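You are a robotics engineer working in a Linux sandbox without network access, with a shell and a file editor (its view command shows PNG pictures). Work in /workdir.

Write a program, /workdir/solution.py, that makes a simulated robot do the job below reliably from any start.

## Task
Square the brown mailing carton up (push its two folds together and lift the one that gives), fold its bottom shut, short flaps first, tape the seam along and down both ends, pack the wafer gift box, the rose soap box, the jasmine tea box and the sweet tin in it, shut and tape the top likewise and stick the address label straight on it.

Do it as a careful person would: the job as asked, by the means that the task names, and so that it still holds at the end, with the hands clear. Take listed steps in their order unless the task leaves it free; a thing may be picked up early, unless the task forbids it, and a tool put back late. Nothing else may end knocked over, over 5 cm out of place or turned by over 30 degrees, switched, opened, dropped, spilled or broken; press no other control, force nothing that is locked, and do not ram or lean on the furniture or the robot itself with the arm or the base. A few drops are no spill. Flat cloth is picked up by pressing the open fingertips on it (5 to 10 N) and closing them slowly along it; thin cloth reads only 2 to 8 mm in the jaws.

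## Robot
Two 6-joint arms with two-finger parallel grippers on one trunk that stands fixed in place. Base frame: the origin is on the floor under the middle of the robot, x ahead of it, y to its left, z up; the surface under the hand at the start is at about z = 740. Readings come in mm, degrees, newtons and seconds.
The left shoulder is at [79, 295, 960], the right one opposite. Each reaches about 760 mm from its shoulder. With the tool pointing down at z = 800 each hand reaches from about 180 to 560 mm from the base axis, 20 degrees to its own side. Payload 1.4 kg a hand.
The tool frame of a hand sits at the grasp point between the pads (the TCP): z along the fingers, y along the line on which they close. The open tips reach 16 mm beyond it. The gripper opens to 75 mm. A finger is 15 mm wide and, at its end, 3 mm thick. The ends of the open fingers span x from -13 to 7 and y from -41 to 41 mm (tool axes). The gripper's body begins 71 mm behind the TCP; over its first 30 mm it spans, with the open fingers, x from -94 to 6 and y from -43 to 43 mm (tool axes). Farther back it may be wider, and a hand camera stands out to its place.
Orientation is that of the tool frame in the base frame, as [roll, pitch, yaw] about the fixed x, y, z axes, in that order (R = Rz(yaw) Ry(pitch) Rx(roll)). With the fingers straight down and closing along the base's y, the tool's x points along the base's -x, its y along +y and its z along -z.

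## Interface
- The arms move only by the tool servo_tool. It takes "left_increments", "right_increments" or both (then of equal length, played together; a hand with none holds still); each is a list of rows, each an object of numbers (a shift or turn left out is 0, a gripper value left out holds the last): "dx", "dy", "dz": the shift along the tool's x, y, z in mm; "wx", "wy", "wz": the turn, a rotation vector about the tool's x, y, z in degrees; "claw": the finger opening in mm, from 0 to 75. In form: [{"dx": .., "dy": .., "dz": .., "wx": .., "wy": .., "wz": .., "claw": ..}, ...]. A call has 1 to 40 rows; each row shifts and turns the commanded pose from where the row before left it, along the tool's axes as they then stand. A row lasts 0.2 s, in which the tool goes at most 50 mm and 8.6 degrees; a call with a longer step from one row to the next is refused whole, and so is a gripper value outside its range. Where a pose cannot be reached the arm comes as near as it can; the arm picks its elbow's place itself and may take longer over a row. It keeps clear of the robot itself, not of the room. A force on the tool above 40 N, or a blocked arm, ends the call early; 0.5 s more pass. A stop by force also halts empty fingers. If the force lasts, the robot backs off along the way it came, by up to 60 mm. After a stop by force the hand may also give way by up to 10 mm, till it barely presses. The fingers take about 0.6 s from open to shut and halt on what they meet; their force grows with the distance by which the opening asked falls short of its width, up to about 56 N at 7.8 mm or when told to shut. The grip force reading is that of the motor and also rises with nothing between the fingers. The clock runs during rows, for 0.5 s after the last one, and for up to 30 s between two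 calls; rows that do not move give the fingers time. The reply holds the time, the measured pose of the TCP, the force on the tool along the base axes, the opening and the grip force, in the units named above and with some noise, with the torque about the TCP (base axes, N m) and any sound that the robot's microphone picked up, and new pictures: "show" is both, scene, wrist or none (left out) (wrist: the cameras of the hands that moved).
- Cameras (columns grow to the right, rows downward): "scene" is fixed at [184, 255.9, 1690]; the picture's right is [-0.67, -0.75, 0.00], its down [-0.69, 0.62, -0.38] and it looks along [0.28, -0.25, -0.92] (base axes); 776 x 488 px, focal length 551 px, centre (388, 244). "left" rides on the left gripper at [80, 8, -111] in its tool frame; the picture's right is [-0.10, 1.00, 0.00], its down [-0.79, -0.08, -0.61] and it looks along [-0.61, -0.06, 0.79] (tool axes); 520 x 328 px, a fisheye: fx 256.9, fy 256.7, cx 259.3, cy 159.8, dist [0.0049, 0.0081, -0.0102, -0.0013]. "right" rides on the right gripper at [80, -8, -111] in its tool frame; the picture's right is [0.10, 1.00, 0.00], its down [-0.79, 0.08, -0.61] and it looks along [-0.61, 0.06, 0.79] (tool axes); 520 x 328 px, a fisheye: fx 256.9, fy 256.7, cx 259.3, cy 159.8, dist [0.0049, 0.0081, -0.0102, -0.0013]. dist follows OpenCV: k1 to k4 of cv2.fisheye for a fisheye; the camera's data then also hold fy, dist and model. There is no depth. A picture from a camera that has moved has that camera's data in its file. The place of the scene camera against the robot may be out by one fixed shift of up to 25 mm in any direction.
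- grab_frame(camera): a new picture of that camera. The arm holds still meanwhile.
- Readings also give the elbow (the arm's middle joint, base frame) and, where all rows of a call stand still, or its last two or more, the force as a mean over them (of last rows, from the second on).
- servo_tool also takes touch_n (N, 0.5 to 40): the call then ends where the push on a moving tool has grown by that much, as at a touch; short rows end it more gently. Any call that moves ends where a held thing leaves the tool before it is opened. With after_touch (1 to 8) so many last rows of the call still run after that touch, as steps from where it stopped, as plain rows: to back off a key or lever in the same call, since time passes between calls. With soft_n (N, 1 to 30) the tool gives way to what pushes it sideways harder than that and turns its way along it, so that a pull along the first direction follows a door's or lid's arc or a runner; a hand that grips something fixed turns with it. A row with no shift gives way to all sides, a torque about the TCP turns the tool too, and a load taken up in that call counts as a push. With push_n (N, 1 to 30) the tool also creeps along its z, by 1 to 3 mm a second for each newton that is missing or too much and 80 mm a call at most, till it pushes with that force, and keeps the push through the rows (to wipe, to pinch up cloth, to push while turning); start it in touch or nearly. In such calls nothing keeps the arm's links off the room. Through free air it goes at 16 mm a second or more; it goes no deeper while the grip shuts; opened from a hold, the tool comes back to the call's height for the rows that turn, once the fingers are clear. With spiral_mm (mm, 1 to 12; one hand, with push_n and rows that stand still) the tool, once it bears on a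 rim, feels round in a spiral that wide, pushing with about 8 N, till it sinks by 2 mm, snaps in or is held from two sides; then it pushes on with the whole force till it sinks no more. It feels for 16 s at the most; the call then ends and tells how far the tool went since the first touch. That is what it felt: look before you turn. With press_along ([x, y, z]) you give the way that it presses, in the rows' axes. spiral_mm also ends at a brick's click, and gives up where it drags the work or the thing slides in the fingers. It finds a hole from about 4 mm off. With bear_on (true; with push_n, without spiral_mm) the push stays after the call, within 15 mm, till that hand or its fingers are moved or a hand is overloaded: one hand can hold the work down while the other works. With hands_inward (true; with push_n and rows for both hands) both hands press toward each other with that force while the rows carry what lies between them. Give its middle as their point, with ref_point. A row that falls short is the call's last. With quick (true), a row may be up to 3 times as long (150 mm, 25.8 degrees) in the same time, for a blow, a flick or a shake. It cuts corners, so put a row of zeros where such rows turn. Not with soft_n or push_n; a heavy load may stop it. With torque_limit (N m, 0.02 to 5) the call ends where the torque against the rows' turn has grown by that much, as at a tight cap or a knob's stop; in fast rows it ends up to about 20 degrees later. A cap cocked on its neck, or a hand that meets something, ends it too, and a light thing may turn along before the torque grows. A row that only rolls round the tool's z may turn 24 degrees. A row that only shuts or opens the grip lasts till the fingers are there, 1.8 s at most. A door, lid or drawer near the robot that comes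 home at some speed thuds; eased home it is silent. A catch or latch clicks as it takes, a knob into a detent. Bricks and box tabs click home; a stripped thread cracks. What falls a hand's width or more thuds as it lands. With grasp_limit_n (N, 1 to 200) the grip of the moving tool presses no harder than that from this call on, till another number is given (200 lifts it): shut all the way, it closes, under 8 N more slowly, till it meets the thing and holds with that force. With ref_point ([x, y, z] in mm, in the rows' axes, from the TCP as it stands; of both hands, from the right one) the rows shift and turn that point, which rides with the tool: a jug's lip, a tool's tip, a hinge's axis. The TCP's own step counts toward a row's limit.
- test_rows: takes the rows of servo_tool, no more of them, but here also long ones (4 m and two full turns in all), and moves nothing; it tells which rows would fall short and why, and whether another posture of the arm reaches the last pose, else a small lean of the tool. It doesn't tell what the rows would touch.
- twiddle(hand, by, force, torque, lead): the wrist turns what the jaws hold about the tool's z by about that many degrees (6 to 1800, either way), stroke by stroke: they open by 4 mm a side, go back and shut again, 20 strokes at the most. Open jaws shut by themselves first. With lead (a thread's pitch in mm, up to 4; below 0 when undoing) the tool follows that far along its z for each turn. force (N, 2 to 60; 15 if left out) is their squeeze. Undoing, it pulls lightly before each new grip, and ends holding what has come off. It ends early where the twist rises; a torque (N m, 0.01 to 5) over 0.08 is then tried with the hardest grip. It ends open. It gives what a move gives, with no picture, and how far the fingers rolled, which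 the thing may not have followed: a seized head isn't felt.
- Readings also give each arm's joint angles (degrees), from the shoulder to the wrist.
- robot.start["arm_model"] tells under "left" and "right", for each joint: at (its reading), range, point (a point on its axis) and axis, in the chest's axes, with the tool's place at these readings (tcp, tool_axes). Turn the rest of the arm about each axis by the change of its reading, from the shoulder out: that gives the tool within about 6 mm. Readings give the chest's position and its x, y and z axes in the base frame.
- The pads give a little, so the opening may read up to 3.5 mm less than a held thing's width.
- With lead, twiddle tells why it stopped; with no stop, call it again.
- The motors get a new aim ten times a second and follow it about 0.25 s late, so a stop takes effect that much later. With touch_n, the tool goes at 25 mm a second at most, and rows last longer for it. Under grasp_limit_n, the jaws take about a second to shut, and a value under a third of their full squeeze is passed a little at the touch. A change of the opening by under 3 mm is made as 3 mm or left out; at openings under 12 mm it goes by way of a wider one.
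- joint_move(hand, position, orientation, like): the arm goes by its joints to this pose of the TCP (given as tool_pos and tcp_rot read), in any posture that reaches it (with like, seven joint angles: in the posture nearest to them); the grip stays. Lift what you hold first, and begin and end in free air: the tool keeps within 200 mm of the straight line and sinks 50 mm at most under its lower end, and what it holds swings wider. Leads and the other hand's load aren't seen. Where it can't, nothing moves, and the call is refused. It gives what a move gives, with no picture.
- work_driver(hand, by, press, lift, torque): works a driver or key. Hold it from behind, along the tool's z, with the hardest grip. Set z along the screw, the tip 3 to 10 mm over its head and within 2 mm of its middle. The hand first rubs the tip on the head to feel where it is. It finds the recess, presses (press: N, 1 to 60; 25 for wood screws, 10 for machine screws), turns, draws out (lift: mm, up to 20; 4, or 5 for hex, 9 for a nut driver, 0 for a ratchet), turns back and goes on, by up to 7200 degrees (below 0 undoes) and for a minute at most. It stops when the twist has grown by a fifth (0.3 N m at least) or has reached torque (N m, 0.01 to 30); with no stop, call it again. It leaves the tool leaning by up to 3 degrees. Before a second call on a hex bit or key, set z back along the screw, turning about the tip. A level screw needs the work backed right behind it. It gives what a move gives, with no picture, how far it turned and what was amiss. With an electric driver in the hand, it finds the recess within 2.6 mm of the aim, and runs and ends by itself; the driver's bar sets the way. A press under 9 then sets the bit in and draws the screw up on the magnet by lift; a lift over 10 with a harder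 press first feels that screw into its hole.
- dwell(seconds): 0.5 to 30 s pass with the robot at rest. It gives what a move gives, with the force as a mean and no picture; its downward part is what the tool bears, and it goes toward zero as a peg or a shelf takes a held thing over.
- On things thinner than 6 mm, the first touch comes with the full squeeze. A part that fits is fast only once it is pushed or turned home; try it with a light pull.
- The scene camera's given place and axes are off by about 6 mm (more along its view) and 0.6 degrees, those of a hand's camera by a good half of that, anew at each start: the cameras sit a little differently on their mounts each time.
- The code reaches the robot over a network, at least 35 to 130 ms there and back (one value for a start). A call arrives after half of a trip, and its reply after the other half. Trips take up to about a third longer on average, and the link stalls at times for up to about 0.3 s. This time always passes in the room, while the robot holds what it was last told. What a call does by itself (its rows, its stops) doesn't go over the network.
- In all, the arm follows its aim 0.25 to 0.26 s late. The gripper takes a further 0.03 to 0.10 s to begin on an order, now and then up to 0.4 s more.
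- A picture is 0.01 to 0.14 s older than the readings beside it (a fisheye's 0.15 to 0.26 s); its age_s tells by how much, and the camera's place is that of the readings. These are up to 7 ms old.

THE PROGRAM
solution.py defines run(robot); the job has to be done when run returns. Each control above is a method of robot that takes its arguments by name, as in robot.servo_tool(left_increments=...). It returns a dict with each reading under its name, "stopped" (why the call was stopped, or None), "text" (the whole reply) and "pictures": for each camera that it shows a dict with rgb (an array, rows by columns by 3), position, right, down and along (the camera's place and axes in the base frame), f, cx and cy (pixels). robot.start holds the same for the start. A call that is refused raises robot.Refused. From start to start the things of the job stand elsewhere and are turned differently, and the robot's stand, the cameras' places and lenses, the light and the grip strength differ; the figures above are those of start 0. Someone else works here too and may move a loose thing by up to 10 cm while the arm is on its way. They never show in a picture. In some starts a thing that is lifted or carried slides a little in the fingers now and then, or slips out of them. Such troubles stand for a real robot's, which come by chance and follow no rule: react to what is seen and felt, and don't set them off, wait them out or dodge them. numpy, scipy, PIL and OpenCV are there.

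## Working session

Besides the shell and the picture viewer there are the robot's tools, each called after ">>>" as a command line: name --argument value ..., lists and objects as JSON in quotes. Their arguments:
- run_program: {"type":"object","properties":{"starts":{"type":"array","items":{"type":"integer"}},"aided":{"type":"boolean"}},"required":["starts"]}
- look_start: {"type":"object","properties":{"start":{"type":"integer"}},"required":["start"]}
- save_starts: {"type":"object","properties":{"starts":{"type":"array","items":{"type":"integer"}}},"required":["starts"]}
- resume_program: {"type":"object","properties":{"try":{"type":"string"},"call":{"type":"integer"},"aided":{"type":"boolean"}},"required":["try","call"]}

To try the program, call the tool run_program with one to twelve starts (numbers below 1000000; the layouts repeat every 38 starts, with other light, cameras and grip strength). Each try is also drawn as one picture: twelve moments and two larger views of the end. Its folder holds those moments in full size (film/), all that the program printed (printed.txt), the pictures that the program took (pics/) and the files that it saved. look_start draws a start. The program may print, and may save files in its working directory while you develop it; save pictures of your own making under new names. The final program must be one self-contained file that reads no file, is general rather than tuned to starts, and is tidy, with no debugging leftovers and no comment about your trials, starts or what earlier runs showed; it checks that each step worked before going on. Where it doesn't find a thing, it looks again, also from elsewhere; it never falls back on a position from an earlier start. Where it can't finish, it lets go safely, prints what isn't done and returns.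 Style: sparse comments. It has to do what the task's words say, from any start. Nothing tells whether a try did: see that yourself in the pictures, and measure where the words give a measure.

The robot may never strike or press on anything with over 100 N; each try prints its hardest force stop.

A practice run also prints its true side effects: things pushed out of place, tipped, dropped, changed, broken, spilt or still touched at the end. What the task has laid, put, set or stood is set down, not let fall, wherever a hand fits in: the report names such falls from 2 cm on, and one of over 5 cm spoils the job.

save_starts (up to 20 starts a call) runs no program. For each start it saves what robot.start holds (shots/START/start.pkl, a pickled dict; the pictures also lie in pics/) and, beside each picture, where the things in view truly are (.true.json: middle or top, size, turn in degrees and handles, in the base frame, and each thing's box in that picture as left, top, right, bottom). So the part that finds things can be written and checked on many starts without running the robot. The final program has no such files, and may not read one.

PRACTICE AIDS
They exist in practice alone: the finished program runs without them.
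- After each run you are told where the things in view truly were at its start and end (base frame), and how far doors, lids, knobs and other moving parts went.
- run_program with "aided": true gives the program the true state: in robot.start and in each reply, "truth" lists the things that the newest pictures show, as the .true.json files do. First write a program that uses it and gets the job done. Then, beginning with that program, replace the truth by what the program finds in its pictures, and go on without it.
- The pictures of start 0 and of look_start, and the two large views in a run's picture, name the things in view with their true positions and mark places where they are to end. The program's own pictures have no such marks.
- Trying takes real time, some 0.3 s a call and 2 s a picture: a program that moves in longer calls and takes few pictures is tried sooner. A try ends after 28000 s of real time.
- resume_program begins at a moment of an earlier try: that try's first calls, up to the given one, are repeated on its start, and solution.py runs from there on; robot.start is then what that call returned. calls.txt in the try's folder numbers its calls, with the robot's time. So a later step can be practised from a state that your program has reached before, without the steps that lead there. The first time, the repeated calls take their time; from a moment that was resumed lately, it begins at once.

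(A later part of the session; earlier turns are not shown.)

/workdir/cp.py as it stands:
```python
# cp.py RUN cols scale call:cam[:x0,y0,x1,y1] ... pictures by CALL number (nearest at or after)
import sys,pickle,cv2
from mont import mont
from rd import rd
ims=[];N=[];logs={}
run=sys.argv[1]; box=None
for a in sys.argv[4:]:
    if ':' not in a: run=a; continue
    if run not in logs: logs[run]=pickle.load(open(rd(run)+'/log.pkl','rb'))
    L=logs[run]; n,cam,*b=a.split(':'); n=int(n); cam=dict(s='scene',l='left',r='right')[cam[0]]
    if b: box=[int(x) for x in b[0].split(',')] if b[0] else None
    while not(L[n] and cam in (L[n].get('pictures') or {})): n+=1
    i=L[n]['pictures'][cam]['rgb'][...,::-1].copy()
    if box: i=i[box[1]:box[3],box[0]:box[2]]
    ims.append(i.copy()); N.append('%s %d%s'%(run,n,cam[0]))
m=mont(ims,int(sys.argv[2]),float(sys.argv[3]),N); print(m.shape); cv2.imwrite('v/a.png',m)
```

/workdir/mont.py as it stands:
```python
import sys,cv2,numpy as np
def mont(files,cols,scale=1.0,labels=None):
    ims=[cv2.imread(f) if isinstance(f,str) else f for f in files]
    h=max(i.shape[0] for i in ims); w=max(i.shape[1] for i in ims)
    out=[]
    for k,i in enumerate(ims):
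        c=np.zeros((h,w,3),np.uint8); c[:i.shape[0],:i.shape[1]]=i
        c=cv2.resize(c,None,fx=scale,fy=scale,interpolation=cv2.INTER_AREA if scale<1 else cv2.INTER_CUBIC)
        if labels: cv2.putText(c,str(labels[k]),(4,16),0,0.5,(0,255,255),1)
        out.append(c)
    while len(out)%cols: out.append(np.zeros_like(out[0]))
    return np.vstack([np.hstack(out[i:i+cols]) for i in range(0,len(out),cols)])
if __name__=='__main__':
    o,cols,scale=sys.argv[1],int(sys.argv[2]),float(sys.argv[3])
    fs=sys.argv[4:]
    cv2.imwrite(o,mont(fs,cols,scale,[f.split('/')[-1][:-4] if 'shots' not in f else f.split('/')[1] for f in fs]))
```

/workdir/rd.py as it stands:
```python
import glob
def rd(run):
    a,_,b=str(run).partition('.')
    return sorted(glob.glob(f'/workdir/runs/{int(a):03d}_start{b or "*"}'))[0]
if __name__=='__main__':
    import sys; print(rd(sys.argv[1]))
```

```bash
cd /workdir && cat src/bench.py
```

```text
# ---------------------------------------------------------------- finding, picking and placing

def stance(hand, x, y, z, yaw, lean, roll):
    return pose((x, y * SIDE[hand], z), down(yaw * SIDE[hand], lean, roll * SIDE[hand]))


AHEAD, INWARD, OUTWARD = (270, 150, 950, -10, 0, 0), (400, 310, 985, -75, 12, 15), (350, 130, 965, 35, 0, -25)
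PARKED = (300, 420, 980, 0, 5, -20)
BESIDE = ((380, 420, 978, 5, 9, -22), (400, 470, 985, 20, 10, -25))
ASIDE = (220, 520, 985, -20, 10, 10)
ELSEWHERE = (PARKED, (420, 400, 985, 30, 15, -25), ASIDE, (260, 380, 985, -60, 30, 0))


def near(A, B, distance, angle):
    return np.all(np.less(apart(A, B), (distance, angle)))


class Bench:
    """Knows where the things on the table are, and moves them about."""

    def __init__(self, robot):
        self.robot, self.room = robot, Room()
        self.arms = Arms(robot, self.room)
        self.eyes = Eyes(robot, self.arms)
        self.spot = None
        self.reserved, self.homes, self.failed = [], {}, []

    def note(self, name, T, *shapes):
        """Remembers a thing's place, with its likeliest shape first."""
        if shapes:
            self.eyes.shapes[name], self.eyes.doubts[name] = shapes[0], shapes
        self.eyes.places[name], self.room.solids[name] = T, self.eyes.shapes[name].blocks(T)
        if name == "carton":
            corners = self.eyes.shapes[name].corners
            self.room.solids[HOLLOW] = [block(T, corners.min(0) + 12, corners.max(0) - 12)]

    def forget(self, name):
        del self.eyes.places[name], self.room.solids[name]
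        self.eyes.doubts[name] = LIES.get(name)

    def park(self, *hands, place=PARKED):
        for h in hands:
            if not near(self.arms.aim[h], stance(h, *place), 5, 5):
                self.arms.travel(h, stance(h, *place), claw=None if self.arms.load[h] else 75, rest=1)

    def make_way(self, hand, poses):
        """Parks the other hand clear of these poses."""
        def gap(place):
            other = self.arms.balls(OTHER[hand], solve(OTHER[hand], stance(OTHER[hand], *place))[0])
            return balls_gap(self.arms.balls(hand, solve(hand, poses)[0]), other).min()

        self.park(OTHER[hand], place=max((PARKED, ASIDE), key=lambda place: min(gap(place), 40)))

    def survey(self):
        """Looks over the table from several postures, and learns from that where everything is."""
        readings = []
        for left, right in ((AHEAD, AHEAD), (INWARD, OUTWARD), (OUTWARD, INWARD), (PARKED, PARKED)):
            self.arms.move({LEFT: stance(LEFT, *left), RIGHT: stance(RIGHT, *right)}, claw=75, rest=2, show="wrist")
            readings.append(self.arms.reading)
        self.take_stock(readings)
        for name, T in list(self.eyes.places.items()):
            self.note(name, T)
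        for name in SHAPES.keys() - self.eyes.places.keys() - {"leaflet"}:
            self.look(name)
        return True

    def take_stock(self, readings):
        arms, eyes = self.arms, self.eyes

        def views():
            return [eyes.view("scene", readings[-1])] + [eyes.view(h, r) for r in readings for h in HANDS]

        eyes.reset()
        eyes.learn_mounts(readings)
        guess = eyes.candidates("flat carton", SHAPES["flat carton"], views())[0]
        eyes.learn_colours(views(), guess)
        if not any(eyes.locate("flat carton", [view], guess) for view in views()):
            raise Trouble("the carton is not to be seen")
        eyes.learn_colours(views(), eyes.places["flat carton"])
        eyes.learn_flaws(views(), (32, 24, 16, 10, 6))
        for name in SHAPES:
            eyes.locate(name, views(), eyes.places.get(name))
        share = eyes.learn_flaws(views(), (8, 5, 3, 2, 2))
        print('survey share', share)
        if share < 0.4:
            raise Trouble("the pictures do not agree")
        arms.aim = {h: arms.at(h) for h in HANDS}
        eyes.learn_table(views())

    def glance(self, name, cameras=("scene", *HANDS), guess=None):
        views = [self.eyes.view(camera) for camera in cameras]
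        found = self.eyes.locate(name, views, self.eyes.places.get(name) if guess is None else guess)
        if found:
            self.note(name, found["T"])
        return found

    def look(self, name, cameras=("scene", *HANDS), guess=None):
        """Where a thing is now. If it does not show from here, the free hands look from elsewhere."""
        found = self.glance(name, cameras, guess)
        for place in ELSEWHERE:
            if found:
                break
            for h in HANDS:
                if h in cameras and not self.arms.load[h] and (place is PARKED or self.arms.ease(h, stance(h, *place)) > 3):
                    self.park(h, place=place)
            found = self.glance(name, guess=guess) or self.eyes.locate(name, [self.eyes.view(c) for c in ("scene", *HANDS)])
        if not found:
            raise Trouble("the %s is not to be seen" % name)
        self.note(name, found["T"])
        return found["T"]

    def look_round(self):
        self.park(*HANDS)
        for name in (*LIES, "feeder"):
            if name in self.eyes.places or name == "gun":
                self.glance(name)

    def elbow_room(self, points, *skip):
        return self.room.gap(points + 30 * UP, 0, ("table", "robot", *skip))

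    def footprint(self, name, T):
        corners = self.eyes.shapes[name].outline
        outline = np.vstack([np.linspace(a, b, int(norm(b - a) / 30) + 1, endpoint=False)
                             for a, b in zip(corners, np.roll(corners, 1, 0))] + [corners.mean(0)])
        return apply(T, np.c_[outline, np.zeros(len(outline))])

    def out_of_way(self, name, T):
        """How far a thing here is from the space that the carton needs."""
        points = self.footprint(name, T)
        return np.min([norm(points - self.spot[:3, 3]) - 135] + [block_gap(b, points) for b in self.reserved], (0, -1))

    def room_for(self, name, T):
        points = self.footprint(name, T)
        return np.min([self.eyes.on_table(points), self.elbow_room(points, name), self.out_of_way(name, T)], 0)

    def gape(self, name):
        return min(self.eyes.shapes[name].width + 34, 75)

    def grip_ease(self, name, hand, tools):
        """The ease of tool poses at a thing. It is lower near those at which a grip has failed."""
        ease = self.arms.ease(hand, np.stack([tools, raised(tools, 70)], -3), (name,), self.gape(name), other=False)
        for T in (T for h, T in self.failed if h == hand):
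            alike = (norm((tools - T)[..., :3, 3]) < 25) & (norm((tools - T)[..., :3, :3]).max(-1) < 0.2)
            ease = np.where(alike, np.minimum(ease, 4) - 3, ease)
        return ease

    def hover(self, name, hand, above):
        """Goes to a pose in a thing's frame, and tells whether the thing is still there. In doubt, a look from afar decides."""
        planned, shape = self.eyes.places[name], self.eyes.shapes[name]

        def unmoved():
            return near(self.eyes.places[name], planned, 20, 10) and self.eyes.shapes[name] is shape

        self.arms.travel(hand, planned @ above, claw=75, rest=1)
        found = self.glance(name, ("scene", hand))
        if not (found and (unmoved() or found["merit"] > 20)):
            self.park(hand)
            self.look(name)
            if unmoved():
                self.arms.travel(hand, self.eyes.places[name] @ above)
        return unmoved()

    def pick(self, name, hand, grip, lift=60):
        """Takes a thing by a grip in its own frame, and tells whether that worked."""
        if not self.hover(name, hand, raised(grip, 70)):
            return False
        arms, T, shape = self.arms, self.eyes.places[name], self.eyes.shapes[name]
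        self.failed.append((hand, T @ grip))
        arms.go(hand, raised(T @ grip, 42), claw=self.gape(name), speed=100)
        arms.settle(hand, T @ grip, 2.5)
        if near(arms.at(hand), T @ grip, 7, 6) and -5 < arms.grip(hand, 0, grasp_limit_n=shape.squeeze) - shape.width < 12:
            arms.load[hand] = dict(shape.load(grip), name=name, taken=T)
            self.failed.pop()
            self.homes.setdefault(name, T)
            self.forget(name)
        else:
            arms.grip(hand, 75)
        arms.go(hand, raised(T @ grip, lift if arms.load[hand] else 70), speed=100)
        return bool(arms.load[hand])

    def draw_near(self, name):
        """Draws a good that lies too far out for a grip toward an arm, with one finger's pad on its top edge."""
        arms, T, shape = self.arms, self.eyes.places[name], self.eyes.shapes[name]
        out = {h: T[:2, 3] - (60, 300 * SIDE[h]) for h in HANDS}
        height = shape.corners[:, 2].max()
        opening = min(height - 8, 30)

        def way(hand, skew, lean, twist):
            line = placed(*T[:2, 3], atan(*out[hand][::-1]) + skew) @ pose((-100, 0, height))
            local = inv(T @ shape.lie) @ raised(line, -10)
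            edge = line @ pose((shape.parts[0].hit(local[:3, 3], local[:3, 0]), 0, 0))
            points = [(-15, 0, 50), (-15, 0, 9), (12, 0, 9), (12, 0, 0), (-45, 0, 0), (-50, 0, 50)]
            return edge @ tips(points, down(0, lean) @ rz(twist)) @ pose((0, -np.sign(twist) * opening / 2, 0))

        eases = {style: arms.ease(style[0], way(*style), (name,), opening, other=False)
                 for style in product(HANDS, (0, -15, 15, -30, 30), (54, 62, 46), (-80, 80))}
        if min(map(norm, out.values())) < 650 or max(eases.values()) < -4:
            return False
        style = choose(eases, eases.get, "draw it near", 2)
        hand, path = style[0], way(*style)
        self.make_way(hand, path)
        if self.hover(name, hand, inv(T) @ raised(path[0], 45)):
            arms.go(hand, path[0], claw=opening, speed=60)
            arms.go(hand, [*path[1:3], *pressing(hand, path[3:5], -3.5 * UP)], speed=35)
            arms.go(hand, path[5])
        self.park(hand)
        return True

    def put(self, hand, T, drag=False):
        arms, load = self.arms, self.arms.load[hand]
        name, goal = load["name"], T @ load["grip"]
        if drag:
            arms.go(hand, raised(goal, 6), speed=60, turn=25)
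        else:
            arms.travel(hand, raised(goal, 60))
            arms.settle(hand, raised(goal, 14), 4)
        arms.load[hand] = None
        arms.go(hand, raised(arms.aim[hand], -7 if drag else -15), speed=50, rest=1)
        arms.grip(hand, self.gape(name))
        if T[2, 2] > 0.99:
            self.note(name, T, self.eyes.shapes[name])
            return arms.go(hand, raised(goal, 70), speed=150)
        clear = goal @ pose(-45 * UP)
        arms.go(hand, [clear, raised(clear, 110)], speed=80)
        self.park(hand)

    def grips(self, name, askew=False):
        """Grips in the thing's frame that keep clear of it, with what speaks against each."""
        shape = self.eyes.shapes[name]
        slants = [(-30, -20, -10, 0, 10, 20, 30), (-24, -12, 0, 12, 24)] if askew else [[0], [0]]
        hold, turn, lean, roll, skew = np.array(list(product(range(len(shape.holds)), shape.turns, (-15, 0, 12, 25, 38, 50), *slants))).T
        grips = pose(R=rz(turn * (hold > 0))) @ tips(np.array(shape.holds)[hold], down(skew + turn * (hold == 0), lean, roll))
        balls = hand_balls(RIGHT, self.gape(name))
        clear = np.min([block_gap(b, apply(raised(grips, z), balls[:, :3])) - balls[:, 3]
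                        for b in shape.blocks(pose()) for z in (0, 10)], (0, -1)) > -3
        return grips[clear], (0.3 * hold + np.abs(lean - 12) / 200 + 1.5 * askew + (roll ** 2 + skew ** 2) / 900)[clear]

    def plan_shift(self, name, T, wanted):
        """The first of the cheapest series of regrips that ends at a wanted place, or that tips a fallen thing over."""
        tipped = self.eyes.shapes[name].tipped
        places = placed(*np.mgrid[100:700:35, -700:560:35, 0:360:15].reshape(3, -1)) @ pose(R=rz(heading(T)))
        crowded = worry(self.room_for(name, places) / 3 - (4 if tipped is None else 10), 5)
        places, crowded = places[crowded < np.inf], crowded[crowded < np.inf]
        if tipped is None:
            places, crowded = np.vstack([places, [self.homes.get(name, T)]]), np.r_[crowded, 3]
            to_go = crowded + wanted(places)
        else:
            places, crowded, to_go = np.vstack([places, places @ tipped]), np.r_[crowded, crowded], np.r_[crowded + np.inf, crowded]
        ways = [(h, grip, cost, worry(self.grip_ease(name, h, places @ grip))) for h in HANDS for grip, cost in zip(*self.grips(name))]
        for _, _, cost, strain in ways * 3:
            to_go = np.minimum(to_go, crowded + strain + 1 + cost + (strain + to_go).min())
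        far = norm(places[:, :2, 3] - T[:2, 3]) + 1.5 * norm(rotvec(T[:3, :3].T @ places[:, :3, :3]))
        to_go += far / 1500
        moves = [(cost + worry(self.grip_ease(name, h, T @ grip)) + strain + to_go, places, h, grip, False) for h, grip, cost, strain in ways]
        close = (far < 130) & (places[:, 2, 2] > 0.99)
        grips, costs = self.grips(name, askew=True)
        for h in HANDS if close.any() else ():
            first = costs + worry(self.grip_ease(name, h, T @ grips))
            moves += [(first[k] + worry(self.grip_ease(name, h, places[close] @ grips[k])) + to_go[close], places[close], h, grips[k], True)
                      for k in np.argsort(first)[:25]]
        totals, places, hand, grip, drag = min(moves, key=lambda move: move[0].min())
        print('   shift', name, hand, 'drag' * drag, 'cost %.1f' % totals.min(), np.int_(T[:2, 3]), int(heading(T)), '->', np.int_(places[totals.argmin()][:2, 3]), int(heading(places[totals.argmin()])), 'z', grip[:3, 2])
        return totals.min(), hand, grip, places[totals.argmin()], drag

    def bring(self, name, wanted):
        """Moves a thing till it lies on its proper face at a place that costs little. Grips that are askew only drag it."""
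        moves = 0
        for _ in range(9):
            T = self.look(name)
            if self.eyes.shapes[name].tipped is None and wanted(T[None])[0] < 0.7 + 0.6 * moves:
                return moves
            cost, hand, grip, goal, drag = self.plan_shift(name, T, wanted)
            if cost > 5 and name in GOODS and self.draw_near(name):
                continue
            if cost == np.inf:
                raise Trouble("no room or reach to move the " + name)
            self.make_way(hand, np.array([T, goal]) @ grip)
            if self.pick(name, hand, grip, 6 if drag else 60):
                self.failed += [(hand, T @ grip)] * drag
                self.put(hand, goal, drag)
                moves += 1
        raise Trouble("the %s cannot be brought to its place" % name)

    def let_go(self):
        """Backs off, puts down what is held, and parks the hands."""
        arms = self.arms
        for h in (RIGHT, LEFT):
            with suppress(Trouble):
                opening = min(arms.opening(h) + 16, 75) if arms.shut[h] and not arms.load[h] else None
                arms.go(h, arms.at(h), claw=opening)
                if self.room.gap(*arms.balls(h), ("robot",)) < 60:
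                    ways = [raised(arms.at(h) @ pose(-back * UP), up) for back, up in ((20, 75), (25, 40), (45, 10), (0, 45), (20, 0))]
                    arms.go(h, choose(ways, lambda T: arms.motors(h, T)[1], "back off", 1), speed=80)
        for h in (LEFT, RIGHT):
            with suppress(Trouble):
                if arms.load[h] and "taken" in arms.load[h]:
                    self.put(h, arms.load[h]["taken"])
                self.park(h)
        for h in HANDS:
            with suppress(Trouble):
                self.park(h)
            arms.jump(h, stance(h, *PARKED))
```

```bash
cd /workdir && cat src/tape.py src/pack.py; cat src/x.py; cat s.sh o.sh tr.sh
```

```text
# ---------------------------------------------------------------- taping

TAPING_GRIP = pose(HANDLE, down(180, -20))
PRESS, DRAG = 7.5, 1.0
TINT = 0.025


def gun_at(S, x, y, z, angle):
    """The gun upright over the seam with its roller's middle at x, y, z and its handle raised by angle."""
    return S @ pose((x, y, z), rx(angle) @ vec((0, 0, -1), (-1, 0, 0), (0, 1, 0))) @ pose(-ROLLER)


class Taper(Folder):
    """Works the tape gun with the right hand, while the left one holds the carton."""

    misses, aside = 0, 0

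    def gun_cost(self, T):
        """How badly the gun lies here for the grip that taping needs."""
        return worry(self.grip_ease("gun", RIGHT, raised(T @ TAPING_GRIP, 8)), 10) / 4 + worry(self.out_of_way("gun", T), 0)

    def return_gun(self):
        def cost(T):
            miss = inv(self.homes["gun"]) @ T
            return np.where((norm(miss[:, :3, 3]) < 20) & (miss[:, 0, 0] > cos(10)), 0, np.inf)

        if "gun" in self.homes:
            self.look_round()
            self.bring("gun", cost)
        return True

    def take_gun(self):
        for _ in range(4):
            if self.eyes.shapes["gun"].tipped is None and self.gun_cost(self.eyes.places["gun"]) < np.inf:
                if self.pick("gun", RIGHT, TAPING_GRIP):
                    return
        raise Trouble("the tape gun cannot be taken where it lies")

    def roller(self, y, z, angle=88, inward=0, downward=0):
        S, grip = self.eyes.places["carton"], self.arms.load[RIGHT]["grip"]
        T = gun_at(S, self.aside, y, z, angle) @ grip
        return pressing(RIGHT, T, inward * S[:3, 1] - downward * UP, apply(inv(grip), ROLLER))

    def roller_at(self):
        return apply(inv(self.eyes.places["carton"]) @ self.arms.at(RIGHT) @ inv(self.arms.load[RIGHT]["grip"]), ROLLER)

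    def roll(self, path, speed=50, **options):
        """Leads the gun along, and counts how often the tape is heard to run."""
        self.arms.go(RIGHT, path, speed=speed, **options)
        return (self.arms.reading.get("heard") or "").count("rip")

    def cut(self, y, top):
        self.roll([self.roller(y, top + 12, 95), self.roller(y - 60, top + 105, 105)], 150)
        if "snap" not in (self.arms.reading.get("heard") or ""):
            self.roll(self.roller(y - 120, top + 105, 105), 150)

    def tack(self, end):
        """A short strip holds the flaps shut, which frees the left hand. Till it takes, the aim goes to either side in turn."""
        arms, top = self.arms, RIM[end] + 14
        self.take_gun()
        for aside, press in ((1, PRESS + 0.5), (-11, PRESS + 1.5), (12, PRESS + 2.5)):
            self.aside = aside
            arms.travel(RIGHT, self.roller(-97, top + 45))
            runs = self.roll([self.roller(-97, top + 5), self.roller(-97, top, 88, 0, press)], rest=1)
            runs += self.roll([self.roller(y, top, 88, DRAG, press) for y in (-80, -55, -30)])
            self.cut(-30, top)
            if runs >= 2:
                return arms.go(LEFT, shifted(arms.at(LEFT), 60 * UP + 40 * self.eyes.places["carton"][:3, 1]), speed=100)
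        raise Trouble("the tape did not take")

    def tape(self, end):
        """Runs a strip up the right end and along the seam, while the left hand braces the other end."""
        arms, S = self.arms, self.eyes.places["carton"]
        rim, top, wall = RIM[end], RIM[end] + 14, -OUT_L - 12

        def brace(lean, out=0, above=0):
            return S @ tips((0, OUT_L + out - 30 * cos(25), rim + BOARD + above - 30 * sin(25)), down(0, lean, -25))

        def both(*stages, **options):
            arms.move({RIGHT: [self.roller(y, z, 92, n) for y, z, n in stages],
                       LEFT: [pressing(LEFT, brace(lean), -9 * UP - 0.7 * n * S[:3, 1]) for y, z, n in stages]}, **options)

        if not arms.load[RIGHT]:
            self.take_gun()
        self.aside = (1, 1, 1, -10, 11)[self.misses % 5]
        arms.travel(RIGHT, self.roller(wall - 35, rim - 20, 92))
        lean = choose((0, 12, 24), lambda l: arms.ease(LEFT, [brace(l), brace(l, 14, 50)], ("carton",), 60), "brace the carton")
        arms.travel(LEFT, brace(lean, 14, 50), claw=60)
        self.confirm()
        self.misses += 1
        arms.move({LEFT: [brace(lean, 14, 5), pressing(LEFT, brace(lean, 8), -5 * UP)],
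                   RIGHT: self.roller(wall - 20, rim - 68, 92)}, speed=70)
        both((wall - 4, rim - 68, 0), (wall, rim - 68, 5.5), speed=60, rest=1)
        both(*[(wall, z, 5.5) for z in (rim - 48, rim - 28, rim - 6)], speed=40)
        edge = self.roller_at()[1] + 4
        both((edge - 8, rim + 2, 3), (edge - 4, top + 12, DRAG), (edge + 6, top + 12, DRAG), speed=60, rest=1)
        self.roll([self.roller(edge + 6, top, 88, DRAG, n) for n in (0, PRESS)], 80)
        pic('scene')
        if self.roller_at()[2] < top - 12:
            raise Trouble("the roller did not get over the edge")
        along = self.roll([self.roller(y, top, 88, DRAG, PRESS) for y in (-70, -35, -10)])
        arms.go(LEFT, [brace(lean, 8), brace(lean, 20, 50)], speed=100)
        self.park(LEFT)
        along += self.roll([self.roller(y, top, 88, DRAG, PRESS) for y in (25, 60, edge + 200)])
        self.cut(edge + 200, top)
        print('runs', along)
        if along > 2:
            self.misses = 0
        self.put(RIGHT, arms.load[RIGHT]["taken"])

    def taped(self, end):
        """Whether tape shows all down the right end, along the seam and down the left end. It is redder than the card."""
        def redness(view, track, xs):
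            px = view.project(apply(self.eyes.places["carton"], vec(*track)[:, None] + np.outer(xs, (1, 0, 0))))
            seen = sample(view.clear, px)
            rgb = (sample(view.rgb, px) * seen[..., None]).sum(1) + 1e-6
            return np.where(seen.mean(1) > 0.2, np.log(rgb[:, 0] / rgb[:, 1]), np.nan)

        walls, seam = dict.fromkeys(HANDS, np.nan), np.nan
        for h in HANDS:
            track = [(0, SIDE[h] * OUT_L, RIM[end] - d) for d in (44, 33, 22, 11)] + [(0, y, RIM[end] + BOARD) for y in range(-99, 100, 18)]
            for place in (PARKED, *BESIDE):
                self.park(h, place=place)
                view = self.eyes.view(h)
                excess = redness(view, track, range(-14, 15, 2)) - redness(view, track, np.r_[-56:-33:3, 35:57:3])
                print('   tape', h, np.int_(np.nan_to_num(100 * excess, nan=-99)))
                walls[h], seam = np.fmax(walls[h], excess[:4]), np.fmax(seam, excess[4:])
                if np.all(walls[h] > TINT) or np.all(walls[h][1:] < TINT):
                    break
        return np.all(walls[RIGHT] > TINT), np.all(seam > 2 * TINT), np.all(walls[LEFT] > TINT)

    def seal(self, end):
        """Does what comes next toward shutting and taping the upper end."""
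        flaps = self.flaps(end)
        if min(flaps[1::2]) < 50 and max(flaps[::2]) < 25:
            return self.fold_short(end)
        shut = min(flaps[::2]) > 75
        right, seam, left = self.taped(end) if shut else (False,) * 3
        right = right and not self.misses
        if right and seam and left:
            return True
        self.look_round()
        self.turn(WORK_YAW + 180 * (right and not left))
        if self.bring("gun", self.gun_cost):
            self.turn(WORK_YAW)
        if not shut:
            self.fold_long(end)
            self.tack(end)
            if abs(self.aside) > 5:
                return self.put(RIGHT, self.arms.load[RIGHT]["taken"])
        self.tape(end)


# ---------------------------------------------------------------- packing

# Side (left, right), and how far along the seam the good and the fingers are from the carton's middle.
SLOTS = {"wafer gift box": (1, 50, 43), "rose soap box": (-1, 64, 48),
         "jasmine tea box": (1, 58, 46), "sweet tin": (-1, 48, 48)}


class Packer(Taper):
    """Puts the goods into the open carton with the right hand, whose wrist only fits in along the far wall."""

    def packing_grip(self, name, yaw):
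        """The hand only fits into the carton with its camera's side raised."""
        _, middle, fingers = SLOTS[name]
        return pose(R=rz(yaw)) @ tips((middle - fingers, 0, GOODS[name][2] - 15), down(0, -fingers / 2.05))

    def packing_eases(self, name, T):
        return self.grip_ease(name, RIGHT, T[..., None, :, :] @ self.packing_grip(name, LIES[name][0].turns))

    def good_cost(self, name, T):
        """How badly a good lies here for being taken straight into the carton."""
        return worry(self.packing_eases(name, T).max(-1))

    def way_in(self, name):
        """From above the carton's middle, where the flaps leave most room, down to the good's place."""
        def path(tilt):
            side, y, _ = SLOTS[name]
            x, y, z, roll = vec((tilt, y - 20, 205, tilt), (tilt, y - 17, 150, 0.7 * tilt), (5, y - 10, 100, 4),
                                (24, y - 5, 72, 17), (36, y, 54, 20), (36, y, 17, 22)).T
            return self.eyes.places["carton"] @ pose(np.c_[x, side * y, z], ry(-roll)) @ self.packing_grip(name, -90 * side)

        return choose(map(path, (8, 14, 20)), lambda way: self.arms.ease(RIGHT, way, ("carton",)), "reach into the carton")

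    def inside(self, name):
        """Whether a patch of the good's colour shows in the carton, from afar or else from above either end."""
        points = apply(self.eyes.places["carton"], np.mgrid[-70:71:5, -100:101:5, 35:36].T[0])
        for slot in (None, *list(SLOTS)[:2]):
            if slot:
                self.arms.travel(RIGHT, self.way_in(slot)[0], claw=75, rest=1)
            shown = self.eyes.view(RIGHT if slot else "scene").evidence(GOODS[name][3], points)
            print('   inside', name, slot, ndimage.uniform_filter(shown, 5, mode="constant").max())
            if ndimage.uniform_filter(shown, 5, mode="constant").max() > 0.65:
                return True
        self.park(RIGHT)
        return False

    def pack(self, name):
        arms = self.arms
        self.look_round()
        if name not in self.eyes.places:
            self.carton()
            if self.inside(name):
                return True
            self.look(name)
        self.bring(name, lambda T: self.good_cost(name, T))
        self.turn(heading(self.packing_spot()))
        path, eases = self.way_in(name), self.packing_eases(name, self.eyes.places[name])
        if eases.max() < -4 or not self.pick(name, RIGHT, self.packing_grip(name, LIES[name][0].turns[eases.argmax()])):
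            return False
        arms.travel(RIGHT, path[0])
        self.confirm()
        with suppress(Trouble):
            arms.go(RIGHT, path[1:-1], speed=90)
            arms.go(RIGHT, path[-1], speed=60, rest=1)
        print('   at', (inv(self.eyes.places["carton"]) @ arms.at(RIGHT))[:3, 3], 'for', (inv(self.eyes.places["carton"]) @ path[-1])[:3, 3])
        pic('scene', RIGHT)
        height = arms.at(RIGHT)[2, 3]
        if height < path[-1, 2, 3] + 48:
            arms.load[RIGHT] = None
            arms.grip(RIGHT, GOODS[name][1] + 7)
        arms.go(RIGHT, [T for T in path[:0:-1] if T[2, 3] > height + 5] + [path[0]], speed=120)
        if arms.load[RIGHT]:
            raise Trouble("the %s does not go in" % name)
def main(j): WATCH.extend(GOODS); steps(j,99)
# s.sh RUN.START from to [width]
sh /workdir/o.sh $1 ${4:-150} | awk -v a=$2 -v b=$3 '/^#[0-9]/{n=substr($1,2)+0} n>=a&&n<=b' | sed 's/ \(rose\|wafer\|jasmine\|sweet\) [a-z]* *\[[^;]*;\?//g'
cat $(python3 /workdir/rd.py $1)/out.txt | grep -v "TEXT \['taken'\]" | sed 's/<module>.//; s/np.float64//g' | cut -c1-${2:-190}
for d in runs/$1_start*; do echo "## $d: $(grep -c '^=== .* done' $d/out.txt) steps, $(grep '^=== end' $d/out.txt)"; grep -E "TROUBLE|Error|Traceback" $d/out.txt | cut -c1-${2:-170}; done
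```

```bash
cd /workdir && cat src/arms.py; sh tr.sh 084 200 | head -60
```

```text
# ---------------------------------------------------------------- moving

FLAWLESS = pose(), np.zeros(6)


class Arms:
    """Turns poses into servo rows, and keeps track of what each hand was told and holds."""

    def __init__(self, robot, room):
        self.robot, self.room, self.reading = robot, room, robot.start
        self.flaws = dict.fromkeys(HANDS, FLAWLESS)
        self.aim = {h: self.at(h) for h in HANDS}
        self.sent = {h: read_pose(self.reading, h) for h in HANDS}
        self.load, self.shut = dict.fromkeys(HANDS), dict.fromkeys(HANDS, False)

    def zero_errors(self, hand, q):
        return self.flaws[hand][1] + wind_up(hand, q, -0.9 * UP, (-40, 0, -120))

    def truly(self, hand, motors):
        return self.flaws[hand][0] @ chain(hand, motors + self.zero_errors(hand, motors))[0]

    def motors(self, hand, T):
        """The motor angles that truly give these poses, and the degrees that they have to spare."""
        q, spare = solve(hand, inv(self.flaws[hand][0]) @ T)
        q = q - self.zero_errors(hand, q)
        return q, np.minimum(spare, np.minimum(q - Q_LOW, Q_HIGH - q).min(-1))

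    def at(self, hand, reading=None):
        return self.truly(hand, solve(hand, read_pose(reading or self.reading, hand))[0])

    def opening(self, hand):
        return self.reading[hand + "_opening"]

    def force(self, hand):
        return vec(*(self.reading.get(hand + "_mean force") or self.reading[hand + "_contact_force"]))

    def balls(self, hand, q=None, opening=None):
        on_tool = hand_balls(hand, self.opening(hand) if opening is None else opening)
        if self.load[hand]:
            on_tool = np.vstack([on_tool, self.load[hand]["balls"]])
        return arm_balls(hand, solve(hand, self.at(hand))[0] if q is None else q, on_tool)

    def ease(self, hand, poses, skip=(), opening=None, other=True):
        """How comfortably a hand takes a path, or each of many: spare degrees, or half the spare millimetres."""
        poses = np.array(poses, ndmin=3)
        paths = poses.reshape(-1, *poses.shape[-3:])
        motors, spare = self.motors(hand, paths)
        spare = spare.min(-1)
        able = spare > -6
        if able.any():
            balls = self.balls(hand, solve(hand, paths[able])[0], opening)
            other_shoulder = vec((85, -310 * SIDE[hand], 1030)), vec(92)
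            gap = np.min([self.room.gap(*balls, skip), balls_gap(balls, other_shoulder), own_gap(balls)], 0)
            if other:
                as_read = self.balls(hand, motors[able], opening)
                gap = np.min([gap, self.room.gap(*as_read, self.room.solids.keys() - {"robot"}) + 2,
                              balls_gap(balls, self.balls(OTHER[hand])) - 10], 0)
            spare[able] = np.minimum(spare[able], gap.min(-1) / 2)
        return spare.reshape(poses.shape[:-3])[()]

    def ease_both(self, paths, skip=(), opening=None):
        between = balls_gap(*(self.balls(h, solve(h, paths[h])[0], opening) for h in HANDS)).min()
        return min((between - 10) / 2, *(self.ease(h, paths[h], skip, opening, other=False) for h in HANDS))

    def command(self, hand, T):
        q = self.motors(hand, T)[0]
        if self.load[hand]:
            q = q + wind_up(hand, q, UP * self.load[hand]["weight"], self.load[hand]["middle"])
        return chain(hand, np.clip(q, Q_LOW, Q_HIGH))[0]

    def move(self, paths, speed=200, claw=None, rest=0, turn=40, **options):
        """Leads the hands together through their waypoints, at speed mm and turn degrees a second."""
        paths = {h: np.reshape(p, (-1, 4, 4)) for h, p in paths.items()}
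        track = {h: [self.sent[h]] for h in paths}
        for k in range(max(map(len, paths.values()))):
            goal = {h: self.command(h, p[min(k, len(p) - 1)]) for h, p in paths.items()}
            steps = [np.divide(apart(track[h][-1], goal[h]), (speed * 0.2, turn * 0.2)) for h in paths]
            n = max(1, int(np.ceil(np.max(steps))))
            for h in paths:
                track[h] += list(blend(track[h][-1], goal[h], np.arange(1, n + 1) / n))
        for h in paths:
            track[h] += track[h][-1:] * rest
            self.aim[h] = paths[h][-1]
        claw = claw if isinstance(claw, dict) else dict.fromkeys(paths, claw)
        for first in range(0, len(track[h]) - 1, 40):
            self.send({h: t[first:first + 41] for h, t in track.items()}, claw, options)

    def send(self, track, claw, options):
        rows = {}
        if not any(self.shut[h] for h in track):
            options = {"grasp_limit_n": 200, **options}
        for h, poses in track.items():
            steps = inv(np.array(poses[:-1])) @ np.array(poses[1:])
            values = np.hstack([steps[:, :3, 3], rotvec(steps[:, :3, :3])]).tolist()
            grip = {} if claw.get(h) is None else {"claw": float(claw[h])}
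            self.shut[h] = grip["claw"] == 0 if grip else self.shut[h]
            rows[h + "_increments"] = [dict(zip(("dx", "dy", "dz", "wx", "wy", "wz"), v), **grip) for v in values]
        self.reading = reply = self.robot.servo_tool(**rows, **options)
        self.sent.update({h: poses[-1] for h, poses in track.items()})
        cut_short = reply["stopped"] or "out of reach" in reply["text"] and "a pose was out of reach"
        if cut_short:
            for h in HANDS:
                self.sent[h], self.aim[h] = read_pose(reply, h), self.at(h)
        for h, load in self.load.items():
            if load and (self.opening(h) < load["width"] - 12 or "(%s hand): the held thing left" % h in reply["text"]):
                self.load[h] = None
                raise Trouble("the %s slipped out of the fingers" % load["name"])
        if cut_short:
            raise Trouble(cut_short)

    def go(self, hand, path, **options):
        self.move({hand: path}, **options)

    def grip(self, hand, opening, **options):
        self.go(hand, self.aim[hand], claw=opening, **options)
        return self.opening(hand)

    def settle(self, hand, T, within=1.5):
        """Goes to a pose and works off what friction leaves of the way."""
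        self.go(hand, T, speed=100, rest=1)
        for _ in range(2):
            miss = T[:3, 3] - self.at(hand)[:3, 3]
            if norm(miss) > within:
                self.go(hand, shifted(self.aim[hand], np.clip(miss, -8, 8)), rest=1)

    def travel(self, hand, T, claw=None, rest=0):
        """Goes to a pose by a way that keeps clear of everything."""
        start, goal = solve(hand, self.aim[hand])[0], solve(hand, T)[0]
        if self.motors(hand, T)[1] < -4:
            raise Trouble("the %s hand cannot reach its place" % hand)
        other = self.balls(OTHER[hand])
        opening = max(self.opening(hand), claw or 0)

        def gap(q):
            balls = self.balls(hand, q, opening)
            return np.min([self.room.gap(*balls, [HOLLOW]), balls_gap(balls, other) - 10, own_gap(balls) + 10], 0)

        way = find_route(start, goal, gap, 22) or find_route(start, goal, gap, 7)
        if way is None:
            raise Trouble("there is no clear way for the %s hand" % hand)
        fine = chain(hand, np.vstack([np.linspace(a, b, int(np.abs(a - b).max() * 2) + 2)
                                      for a, b in zip(way, way[1:])]))[0]
        steps = inv(fine[:-1]) @ fine[1:]
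        pace = (36, 7) if self.load[hand] else (44, 7.6)
        rows = np.cumsum(np.maximum(norm(steps[:, :3, 3]) / pace[0], norm(rotvec(steps[:, :3, :3])) / pace[1]))
        marks = np.searchsorted(rows, np.linspace(0, rows[-1], int(rows[-1]) + 2)[1:-1])
        self.go(hand, [*fine[marks + 1], T], speed=248, turn=42.5, claw=claw, rest=rest)
        read = read_pose(self.reading, hand)
        if not self.load[hand] and np.any(np.greater(apart(read, self.sent[hand]), (12, 5))):
            self.sent[hand] = read
            self.go(hand, T, rest=rest)

    def jump(self, hand, T):
        """Goes by the joints, which also makes the commanded pose certain again."""
        C = self.command(hand, T)
        with suppress(self.robot.Refused):
            angles = Rotation.from_matrix(C[:3, :3]).as_euler("xyz", degrees=True)
            self.reading = self.robot.joint_move(hand=hand, position=C[:3, 3].tolist(), orientation=angles.tolist())
            self.sent[hand], self.aim[hand] = C, T
            if self.reading["stopped"]:
                self.sent[hand], self.aim[hand] = read_pose(self.reading, hand), self.at(hand)


def worry(ease, enough=6):
    """A cost that grows as the ease falls short."""
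    return np.where(ease > -4, (np.maximum(enough - ease, 0) / 5) ** 2, np.inf)


def choose(options, rate, what, enough=6):
    """The first option that rates well enough, or else the best one that will just do."""
    rated = []
    for option in options:
        rated.append((rate(option), option))
        if rated[-1][0] >= enough:
            break
    score, option = max(rated, key=lambda pair: pair[0], default=(-99, None))
    if score < -4:
        raise Trouble("no room or reach to " + what)
    return option
## runs/084_start100: 1 steps, === end at call 20
=== TROUBLE in make_room: the rose soap box slipped out of the fingers [bring/put/travel] at call 15
Traceback (most recent call last):
KeyError: 'rose soap box'
## runs/084_start105: 12 steps, === end at call 700 (no readings)
=== TROUBLE in seal: the gun slipped out of the fingers [tack/travel] at call 121
=== TROUBLE in seal: the gun slipped out of the fingers [tack/take_gun/pick] at call 543
=== TROUBLE in seal: the long flaps are not down [fold_long] at call 575 (no readings)
=== TROUBLE in seal: the long flaps are not down [fold_long] at call 607 (no readings)
=== TROUBLE in seal: the long flaps are not down [fold_long] at call 638 (no readings)
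=== TROUBLE in seal: the long flaps are not down [fold_long] at call 669 (no readings)
=== TROUBLE in seal: the long flaps are not down [fold_long] at call 700 (no readings)
## runs/084_start128: 16 steps, === end at call 723
=== TROUBLE in pack: the rose soap box slipped out of the fingers [pick] at call 315
## runs/084_start130: 16 steps, === end at call 697
## runs/084_start142: 16 steps, === end at call 675
## runs/084_start164: 4 steps, === end at call 197 (no readings)
=== TROUBLE in seal: the long flaps are not down [fold_long] at call 131 (no readings)
=== TROUBLE in seal: no room or reach to fold the short flaps [fold_short/choose/choose] at call 146 (no readings)
=== TROUBLE in seal: the carton is not where it was [turn/carry/confirm] at call 159 (no readings)
=== TROUBLE in seal: no room or reach to fold the short flaps [fold_short/choose/choose] at call 170 (no readings)
=== TROUBLE in seal: no room or reach to fold the short flaps [fold_short/choose/choose] at call 179 (no readings)
=== TROUBLE in seal: no room or reach to fold the short flaps [fold_short/choose/choose] at call 188 (no readings)
=== TROUBLE in seal: no room or reach to fold the short flaps [fold_short/choose/choose] at call 197 (no readings)
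## runs/084_start169: 11 steps, === end at call 884 (no readings)
=== TROUBLE in pack: stopped in row 1 (right hand): the held thing left the tool; the commanded pose is now the measured one [bring/pick/grip] at call 428
=== TROUBLE in pack: the sweet tin cannot be brought to its place [bring] at call 536
=== TROUBLE in pack: the sweet tin cannot be brought to its place [bring] at call 690
=== TROUBLE in pack: the sweet tin cannot be brought to its place [bring] at call 804
=== TROUBLE in pack: no room or reach to move the sweet tin [bring] at call 856 (no readings)
=== TROUBLE in pack: no room or reach to move the sweet tin [bring] at call 870 (no readings)
=== TROUBLE in pack: no room or reach to move the sweet tin [bring] at call 884 (no readings)
## runs/084_start185: 16 steps, === end at call 703
## runs/084_start186: 16 steps, === end at call 727
=== TROUBLE in seal: the long flaps are not down [fold_long] at call 523 (no readings)
## runs/084_start39: 16 steps, === end at call 661
```

```bash
cd /workdir && sh s.sh 084.105 505 578 170
```

```text
#508 fold_long/travel l t 864.0 [426 111 920] e [-6 -1 -6] F [-1.8  0.6 -0.8] op 49.6
    T bbf=90 btf=-2 bw=90 fbf=90 ftf=0 ltf=80 lw=89 rbf=89 rtf=82 rw=89 c inside [408 -51 748] -69.0 ;
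   moved? -3780
#510 seal/fold_long l t 865.6 [439  70 901] e [-9  0 -5] F [-0.9  0.3  0.9] op 49.6
#511 fold_long/grip l t 866.8 [441  70 901] e [-7  1 -5] F [-0.7  0.6  0.1] op 2.6
#512 seal/fold_long l t 867.7 [442  70 901] e [-7  1 -5] F [-0.1 -0.   0.1] op 2.6
#513 fold_long/travel r t 870.1 [376 -70 956] e [ 2 -3  0] F [-1.7 -1.7 -0.1] op 75.0
#514 seal/fold_long r t 871.7 [367 -72 853] e [ 3 -2  9] F [-3.8 -2.2  2.5] op 75.0
#515 seal/fold_long l t 874.8 [399  57 883] e [10 -9 33] F [ 3.1 -1.   4.7] op 2.6
#516 seal/fold_long r t 876.3 [374 -69 954] e [ 0 -2 -3] F [3.5 1.6 1.3] op 75.0
#517 fold_long/travel r t 879.7 [330 -58 954] e [ 1  2 -2] F [3.4 1.  0.7] op 50.0
#518 seal/fold_long r t 881.0 [330 -59 912] e [2 2 0] F [1.4 0.  1.2] op 50.0
#519 seal/fold_long r t 882.4 [337 -56 912] e [-4  0 -3] F [-2.4 -0.4 -1.3] op 30.1
#520 fold_long/push_flat l t 884.2 [396  54 883] e [30 25 18] F [ 6.1  6.7 -0.5] op 2.6
#520 fold_long/push_flat r t 884.2 [362 -46 908] e [-36  -8 -15] F [-6.3 -4.2  2.5] op 30.5
   near flap 24 8 0 -3
#521 fold_long/push_flat l t 885.5 [396  55 883] e [20 19 16] F [6.  1.3 1.3] op 2.6
#521 fold_long/push_flat r t 885.5 [377 -41 894] e [-20   4   7] F [-6.7 -2.9  4.5] op 30.2
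   near flap 45 9 0 -2
#522 fold_long/push_flat l t 886.7 [397  56 883] e [10 11 13] F [2.2 1.6 2.7] op 2.6
#522 fold_long/push_flat r t 886.7 [379 -40 876] e [-6 13 22] F [-1.9 -1.2  6.8] op 30.1
   near flap 62 9 0 -2
#523 fold_long/push_flat l t 887.9 [397  56 883] e [ 1  4 10] F [0.8 1.8 0.5] op 2.7
#523 fold_long/push_flat r t 887.9 [380 -42 859] e [10 20 29] F [ 0.6 -0.6  8.1] op 29.9
   near flap 85 10 0 -1
#524 fold_long/push_flat l t 888.7 [395  56 881] e [-3  0  9] F [-0.7 -0.4  3.4] op 2.7
#524 fold_long/push_flat r t 888.7 [378 -42 859] e [17 25 34] F [-0.5 -0.8  9.2] op 29.8
#525 fold_long/push_flat l t 889.8 [389  53 873] e [-3  0 11] F [0.2 0.8 4.5] op 2.6
#525 fold_long/push_flat r t 889.8 [375 -44 857] e [21 26 33] F [2.5 0.6 8.7] op 13.5
    T btf=90 bw=90 fbf=90 ftf=58 ltf=90 lw=89 rtf=90 rw=89
#527 seal/fold_long l t 892.3 [372  49 860] e [ 48 -18  47] F [2.8 3.  8.3] op 31.9
#528 seal/fold_long l t 895.9 [362  43 854] e [ 37 -38  50] F [-0.3 -0.2 11.9] op 41.9
    T btf=90 bw=90 ftf=90 ltf=90 lw=89 rtf=90 rw=89
   shifted -1.0381948077032312
#530 seal/fold_long r t 897.5 [377 -43 872] e [ 1  0 -4] F [ 3.5  0.6 -1. ] op 13.8
#531 seal/fold_long r t 900.7 [408 -52 856] e [12 21 38] F [-0.2  0.3 10.8] op 25.8
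   proud 0.19510461205283036
    T btf=90 bw=90 ftf=90 ltf=90 lw=89 rtf=90 rw=89
#533 seal/fold_long l t 905.1 [369  28 854] e [ 42 -45  57] F [ 0.1  0.1 13.9] op 35.8
#534 seal/fold_long r t 907.7 [ 433 -110  929] e [-1  2  1] F [3.5 0.2 0.3] op 25.8
    T btf=90 bw=90 ftf=90 ltf=90 lw=89 rtf=90 rw=89
#536 hover/travel r t 914.9 [ 485 -497  840] e [-5  9  0] F [-0.8  0.7 -0.2] op 75.0
    T btf=90 bw=90 ftf=90 ltf=90 lw=89 rtf=90 rw=89
    T bbf=90 btf=90 bw=90 ftf=90 ltf=90 lw=89 rbf=89 rtf=90 rw=89
   gun [(158, 0.77, 50, 0)] [ 503 -452] 55 []
#539 take_gun/pick r t 916.2 [ 487 -499  812] e [-4  8  0] F [-1.2  1.5  0.7] op 56.0
#540 pick/settle r t 917.7 [ 486 -501  772] e [-5  6  2] F [ 3.6 -2.6 -0.4] op 56.0
#541 pick/settle r t 918.7 [ 483 -498  764] e [-6  7  1] F [-0.1 -0.5  0.2] op 56.0
#542 pick/grip r t 919.9 [ 483 -498  763] e [-5  7  0] F [ 0.4 -0.1  0.2] op 21.8
#543 take_gun/pick r t 922.0 [ 496 -496  845] e [ 5 11 15] F [-0.7  0.6 -0.4] op 0.0
  TEXT ['stopped in row 5 (right hand): the held thing left the tool; the commanded pose is now the measured one']
      gun [ 100.9 -368.3  125.4] a -173 side -55 twist -35 
=== TROUBLE in seal: the gun slipped out of the fingers [tack/take_gun/pick] at call 543
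#544 let_go/let_go r t 923.5 [ 496 -496  845] e [-7  8 -6] F [-0.2 -0.4  0. ] op 16.0
#545 let_go/let_go l t 924.3 [383  15 872] e [-5  3 -2] F [0.2 0.7 3.1] op 36.0
   chose back off 54.3 T(381,27,960,107) (1, 0.0s)
#546 let_go/let_go l t 926.1 [371  36 938] e [-11   8 -23] F [-0.6  0.2 -1.7] op 35.9
#547 park/travel l t 929.2 [283 421 993] e [-17   1  13] F [0.7 0.4 1. ] op 74.9
#548 park/travel l t 930.2 [293 421 980] e [-7  1  0] F [ 0.3 -0.4  0.9] op 74.9
#549 park/travel r t 934.4 [ 297 -416  978] e [-3  4 -2] F [ 0.6 -0.8  0.2] op 74.8
=== 12 seal ['top'] round at call 551
    T bbf=90 btf=53 bw=90 ftf=53 ltf=87 lw=89 rbf=89 rtf=87 rw=89
    T bbf=90 btf=53 bw=90 ftf=53 ltf=87 lw=89 rbf=89 rtf=87 rw=89
    T btf=53 bw=90 ftf=53 ltf=87 lw=89 rbf=89 rtf=87 rw=89
   carton [(1077, 0.92, 141, 8), (922, 0.87, 135, 6), (760, 0.83, 146, 0)] [407 -51] 22 [ 0 51 85 51 86]
   gun [(300, 0.87, 66, 0), (94, 0.29, 41, 3), (55, 0.19, 53, 1)] [ 505 -462] 58 []
   feeder [(218, 0.88, 49, 0)] [443 211] -5 []
   carton [(1077, 0.92, 141, 0)] [407 -51] 22 [ 0 51 85 51 86]
   gun [(301, 0.87, 66, 0)] [ 505 -462] 58 []
   chose fold the long flaps 9.0 (66 0) (1, 0.0s)
#555 fold_long/travel l t 944.3 [352  92 900] e [-9  5  4] F [0.5 0.  2.3] op 36.9
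    T btf=53 bw=90 fbf=90 ftf=53 ltf=87 lw=89 rbf=89 rtf=87 rw=89
   moved? -2837
#557 seal/fold_long l t 945.9 [384  58 885] e [-9  6  1] F [-1.4  1.4  1.1] op 36.9
#558 fold_long/grip l t 946.9 [385  58 885] e [-8  6  2] F [-0.7  0.   0.1] op 2.5
#559 seal/fold_long l t 947.9 [389  58 889] e [-5  2 10] F [-0.6  1.8 -0.9] op 2.5
#560 fold_long/travel r t 951.9 [327 -63 953] e [ 3  0 -4] F [2.1 0.2 1.2] op 49.8
#561 seal/fold_long r t 953.2 [327 -63 911] e [ 3  0 -1] F [-0.3 -0.4  0.7] op 49.8
#562 seal/fold_long r t 956.0 [376 -40 896] e [-1  1 -2] F [-1.2  0.3 -0.4] op 29.8
#563 fold_long/push_flat l t 957.3 [388  57 889] e [-1  3 15] F [-0.2 -0.4  1.3] op 2.5
#563 fold_long/push_flat r t 957.3 [379 -39 873] e [ 3  9 12] F [-0.1  0.3  3.2] op 29.9
   near flap 69 4 0 -2
#564 fold_long/push_flat l t 958.7 [386  57 886] e [-3  1 14] F [-0.1  0.   1.9] op 2.5
#564 fold_long/push_flat r t 958.7 [370 -45 859] e [13 22 33] F [-1.3 -0.5 10.3] op 29.6
#565 fold_long/push_flat l t 960.0 [380  54 876] e [-4  1 14] F [-0.1  0.6  2.4] op 2.5
#565 fold_long/push_flat r t 960.0 [371 -45 857] e [21 25 32] F [ 1.7  1.2 10.5] op 13.4
    T btf=90 bw=90 fbf=90 ftf=59 ltf=90 lw=89 rtf=90 rw=89
#567 seal/fold_long l t 962.5 [353  55 853] e [ 37 -12  39] F [1.4 1.6 3.8] op 32.2
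#568 seal/fold_long l t 966.1 [308  84 804] e [-9  2  0] F [ 0.  -0.2  0.5] op 41.9
    T btf=90 bw=90 fbf=90 ftf=53 ltf=90 lw=89 rtf=90 rw=89
   shifted -2.064699280074276
#570 seal/fold_long r t 967.7 [370 -40 876] e [ 1  4 -1] F [0.7 0.1 0.2] op 13.6
#571 seal/fold_long r t 970.9 [390 -49 867] e [-3 23 48] F [-3.3 -1.8 16.8] op 25.3
   proud 11.05148572166135
    T btf=76 bw=90 fbf=90 ftf=61 ltf=88 lw=89 rtf=88 rw=89
#573 seal/fold_long l t 975.3 [347  51 845] e [ 30 -23  49] F [-6.5  9.3 23.4] op 35.7
#574 seal/fold_long r t 977.7 [ 427 -109  929] e [-3  2  1] F [1.3 0.3 0.5] op 25.6
    T btf=53 bw=90 fbf=90 ftf=53 ltf=87 lw=89 rtf=87 rw=89
=== TROUBLE in seal: the long flaps are not down [fold_long] at call 575 (no readings)
#576 let_go/let_go r t 978.7 [ 428 -108  930] e [-1  2 -1] F [-0.1  0.5 -0.2] op 25.6
   chose back off -1.9 T(435,-124,944,-67) (5, 0.0s)
#577 let_go/let_go r t 979.7 [ 441 -120  944] e [ 5  4 -1] F [4.4 0.  0.7] op 25.6
#578 let_go/let_go l t 980.7 [354  45 851] e [-5  2  1] F [ 0.8 -0.8  1.3] op 35.9
   chose back off 52.6 T(354,55,941,116) (1, 0.0s)
```

```bash
cd /workdir && sh s.sh 084.105 490 508 170 | grep -E "carton|T " | tail -5; ls runs/084_start105/pics | grep -E "^(52|53|56|57)" | head -30; python3 cp.py 84.105 3 2 526:scene:250,100,560,330 529:scene:250,100,560,330 532:scene:250,100,560,330 566:scene:250,100,560,330 569:scene:250,100,560,330 572:scene:250,100,560,330
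```

```text
    T bbf=90 btf=-2 bw=90 ftf=0 ltf=80 lw=89 rbf=89 rtf=82 rw=89 c inside [408 -51 748] -69.0 ;
    T bbf=90 btf=-2 bw=90 ftf=0 ltf=80 lw=89 rbf=89 rtf=82 rw=89 c inside [408 -51 748] -69.0 ;
   carton [(975, 0.89, 140, 6), (962, 0.88, 143, 0), (962, 0.88, 143, 3)] [411 -52] 20 [ 0  1 78 -1 82]
   carton [(979, 0.88, 140, 0)] [411 -52] 20 [ 0  1 78 -1 81]
    T bbf=90 btf=-2 bw=90 fbf=90 ftf=0 ltf=80 lw=89 rbf=89 rtf=82 rw=89 c inside [408 -51 748] -69.0 ;
529_scene.json
529_scene.png
530_left.json
530_left.png
531_right.json
531_right.png
533_scene.json
533_scene.png
561_scene.json
561_scene.png
562_right.json
562_right.png
576_scene.json
576_scene.png
577_left.json
577_left.png
578_right.json
578_right.png
(920, 1860, 3)
```

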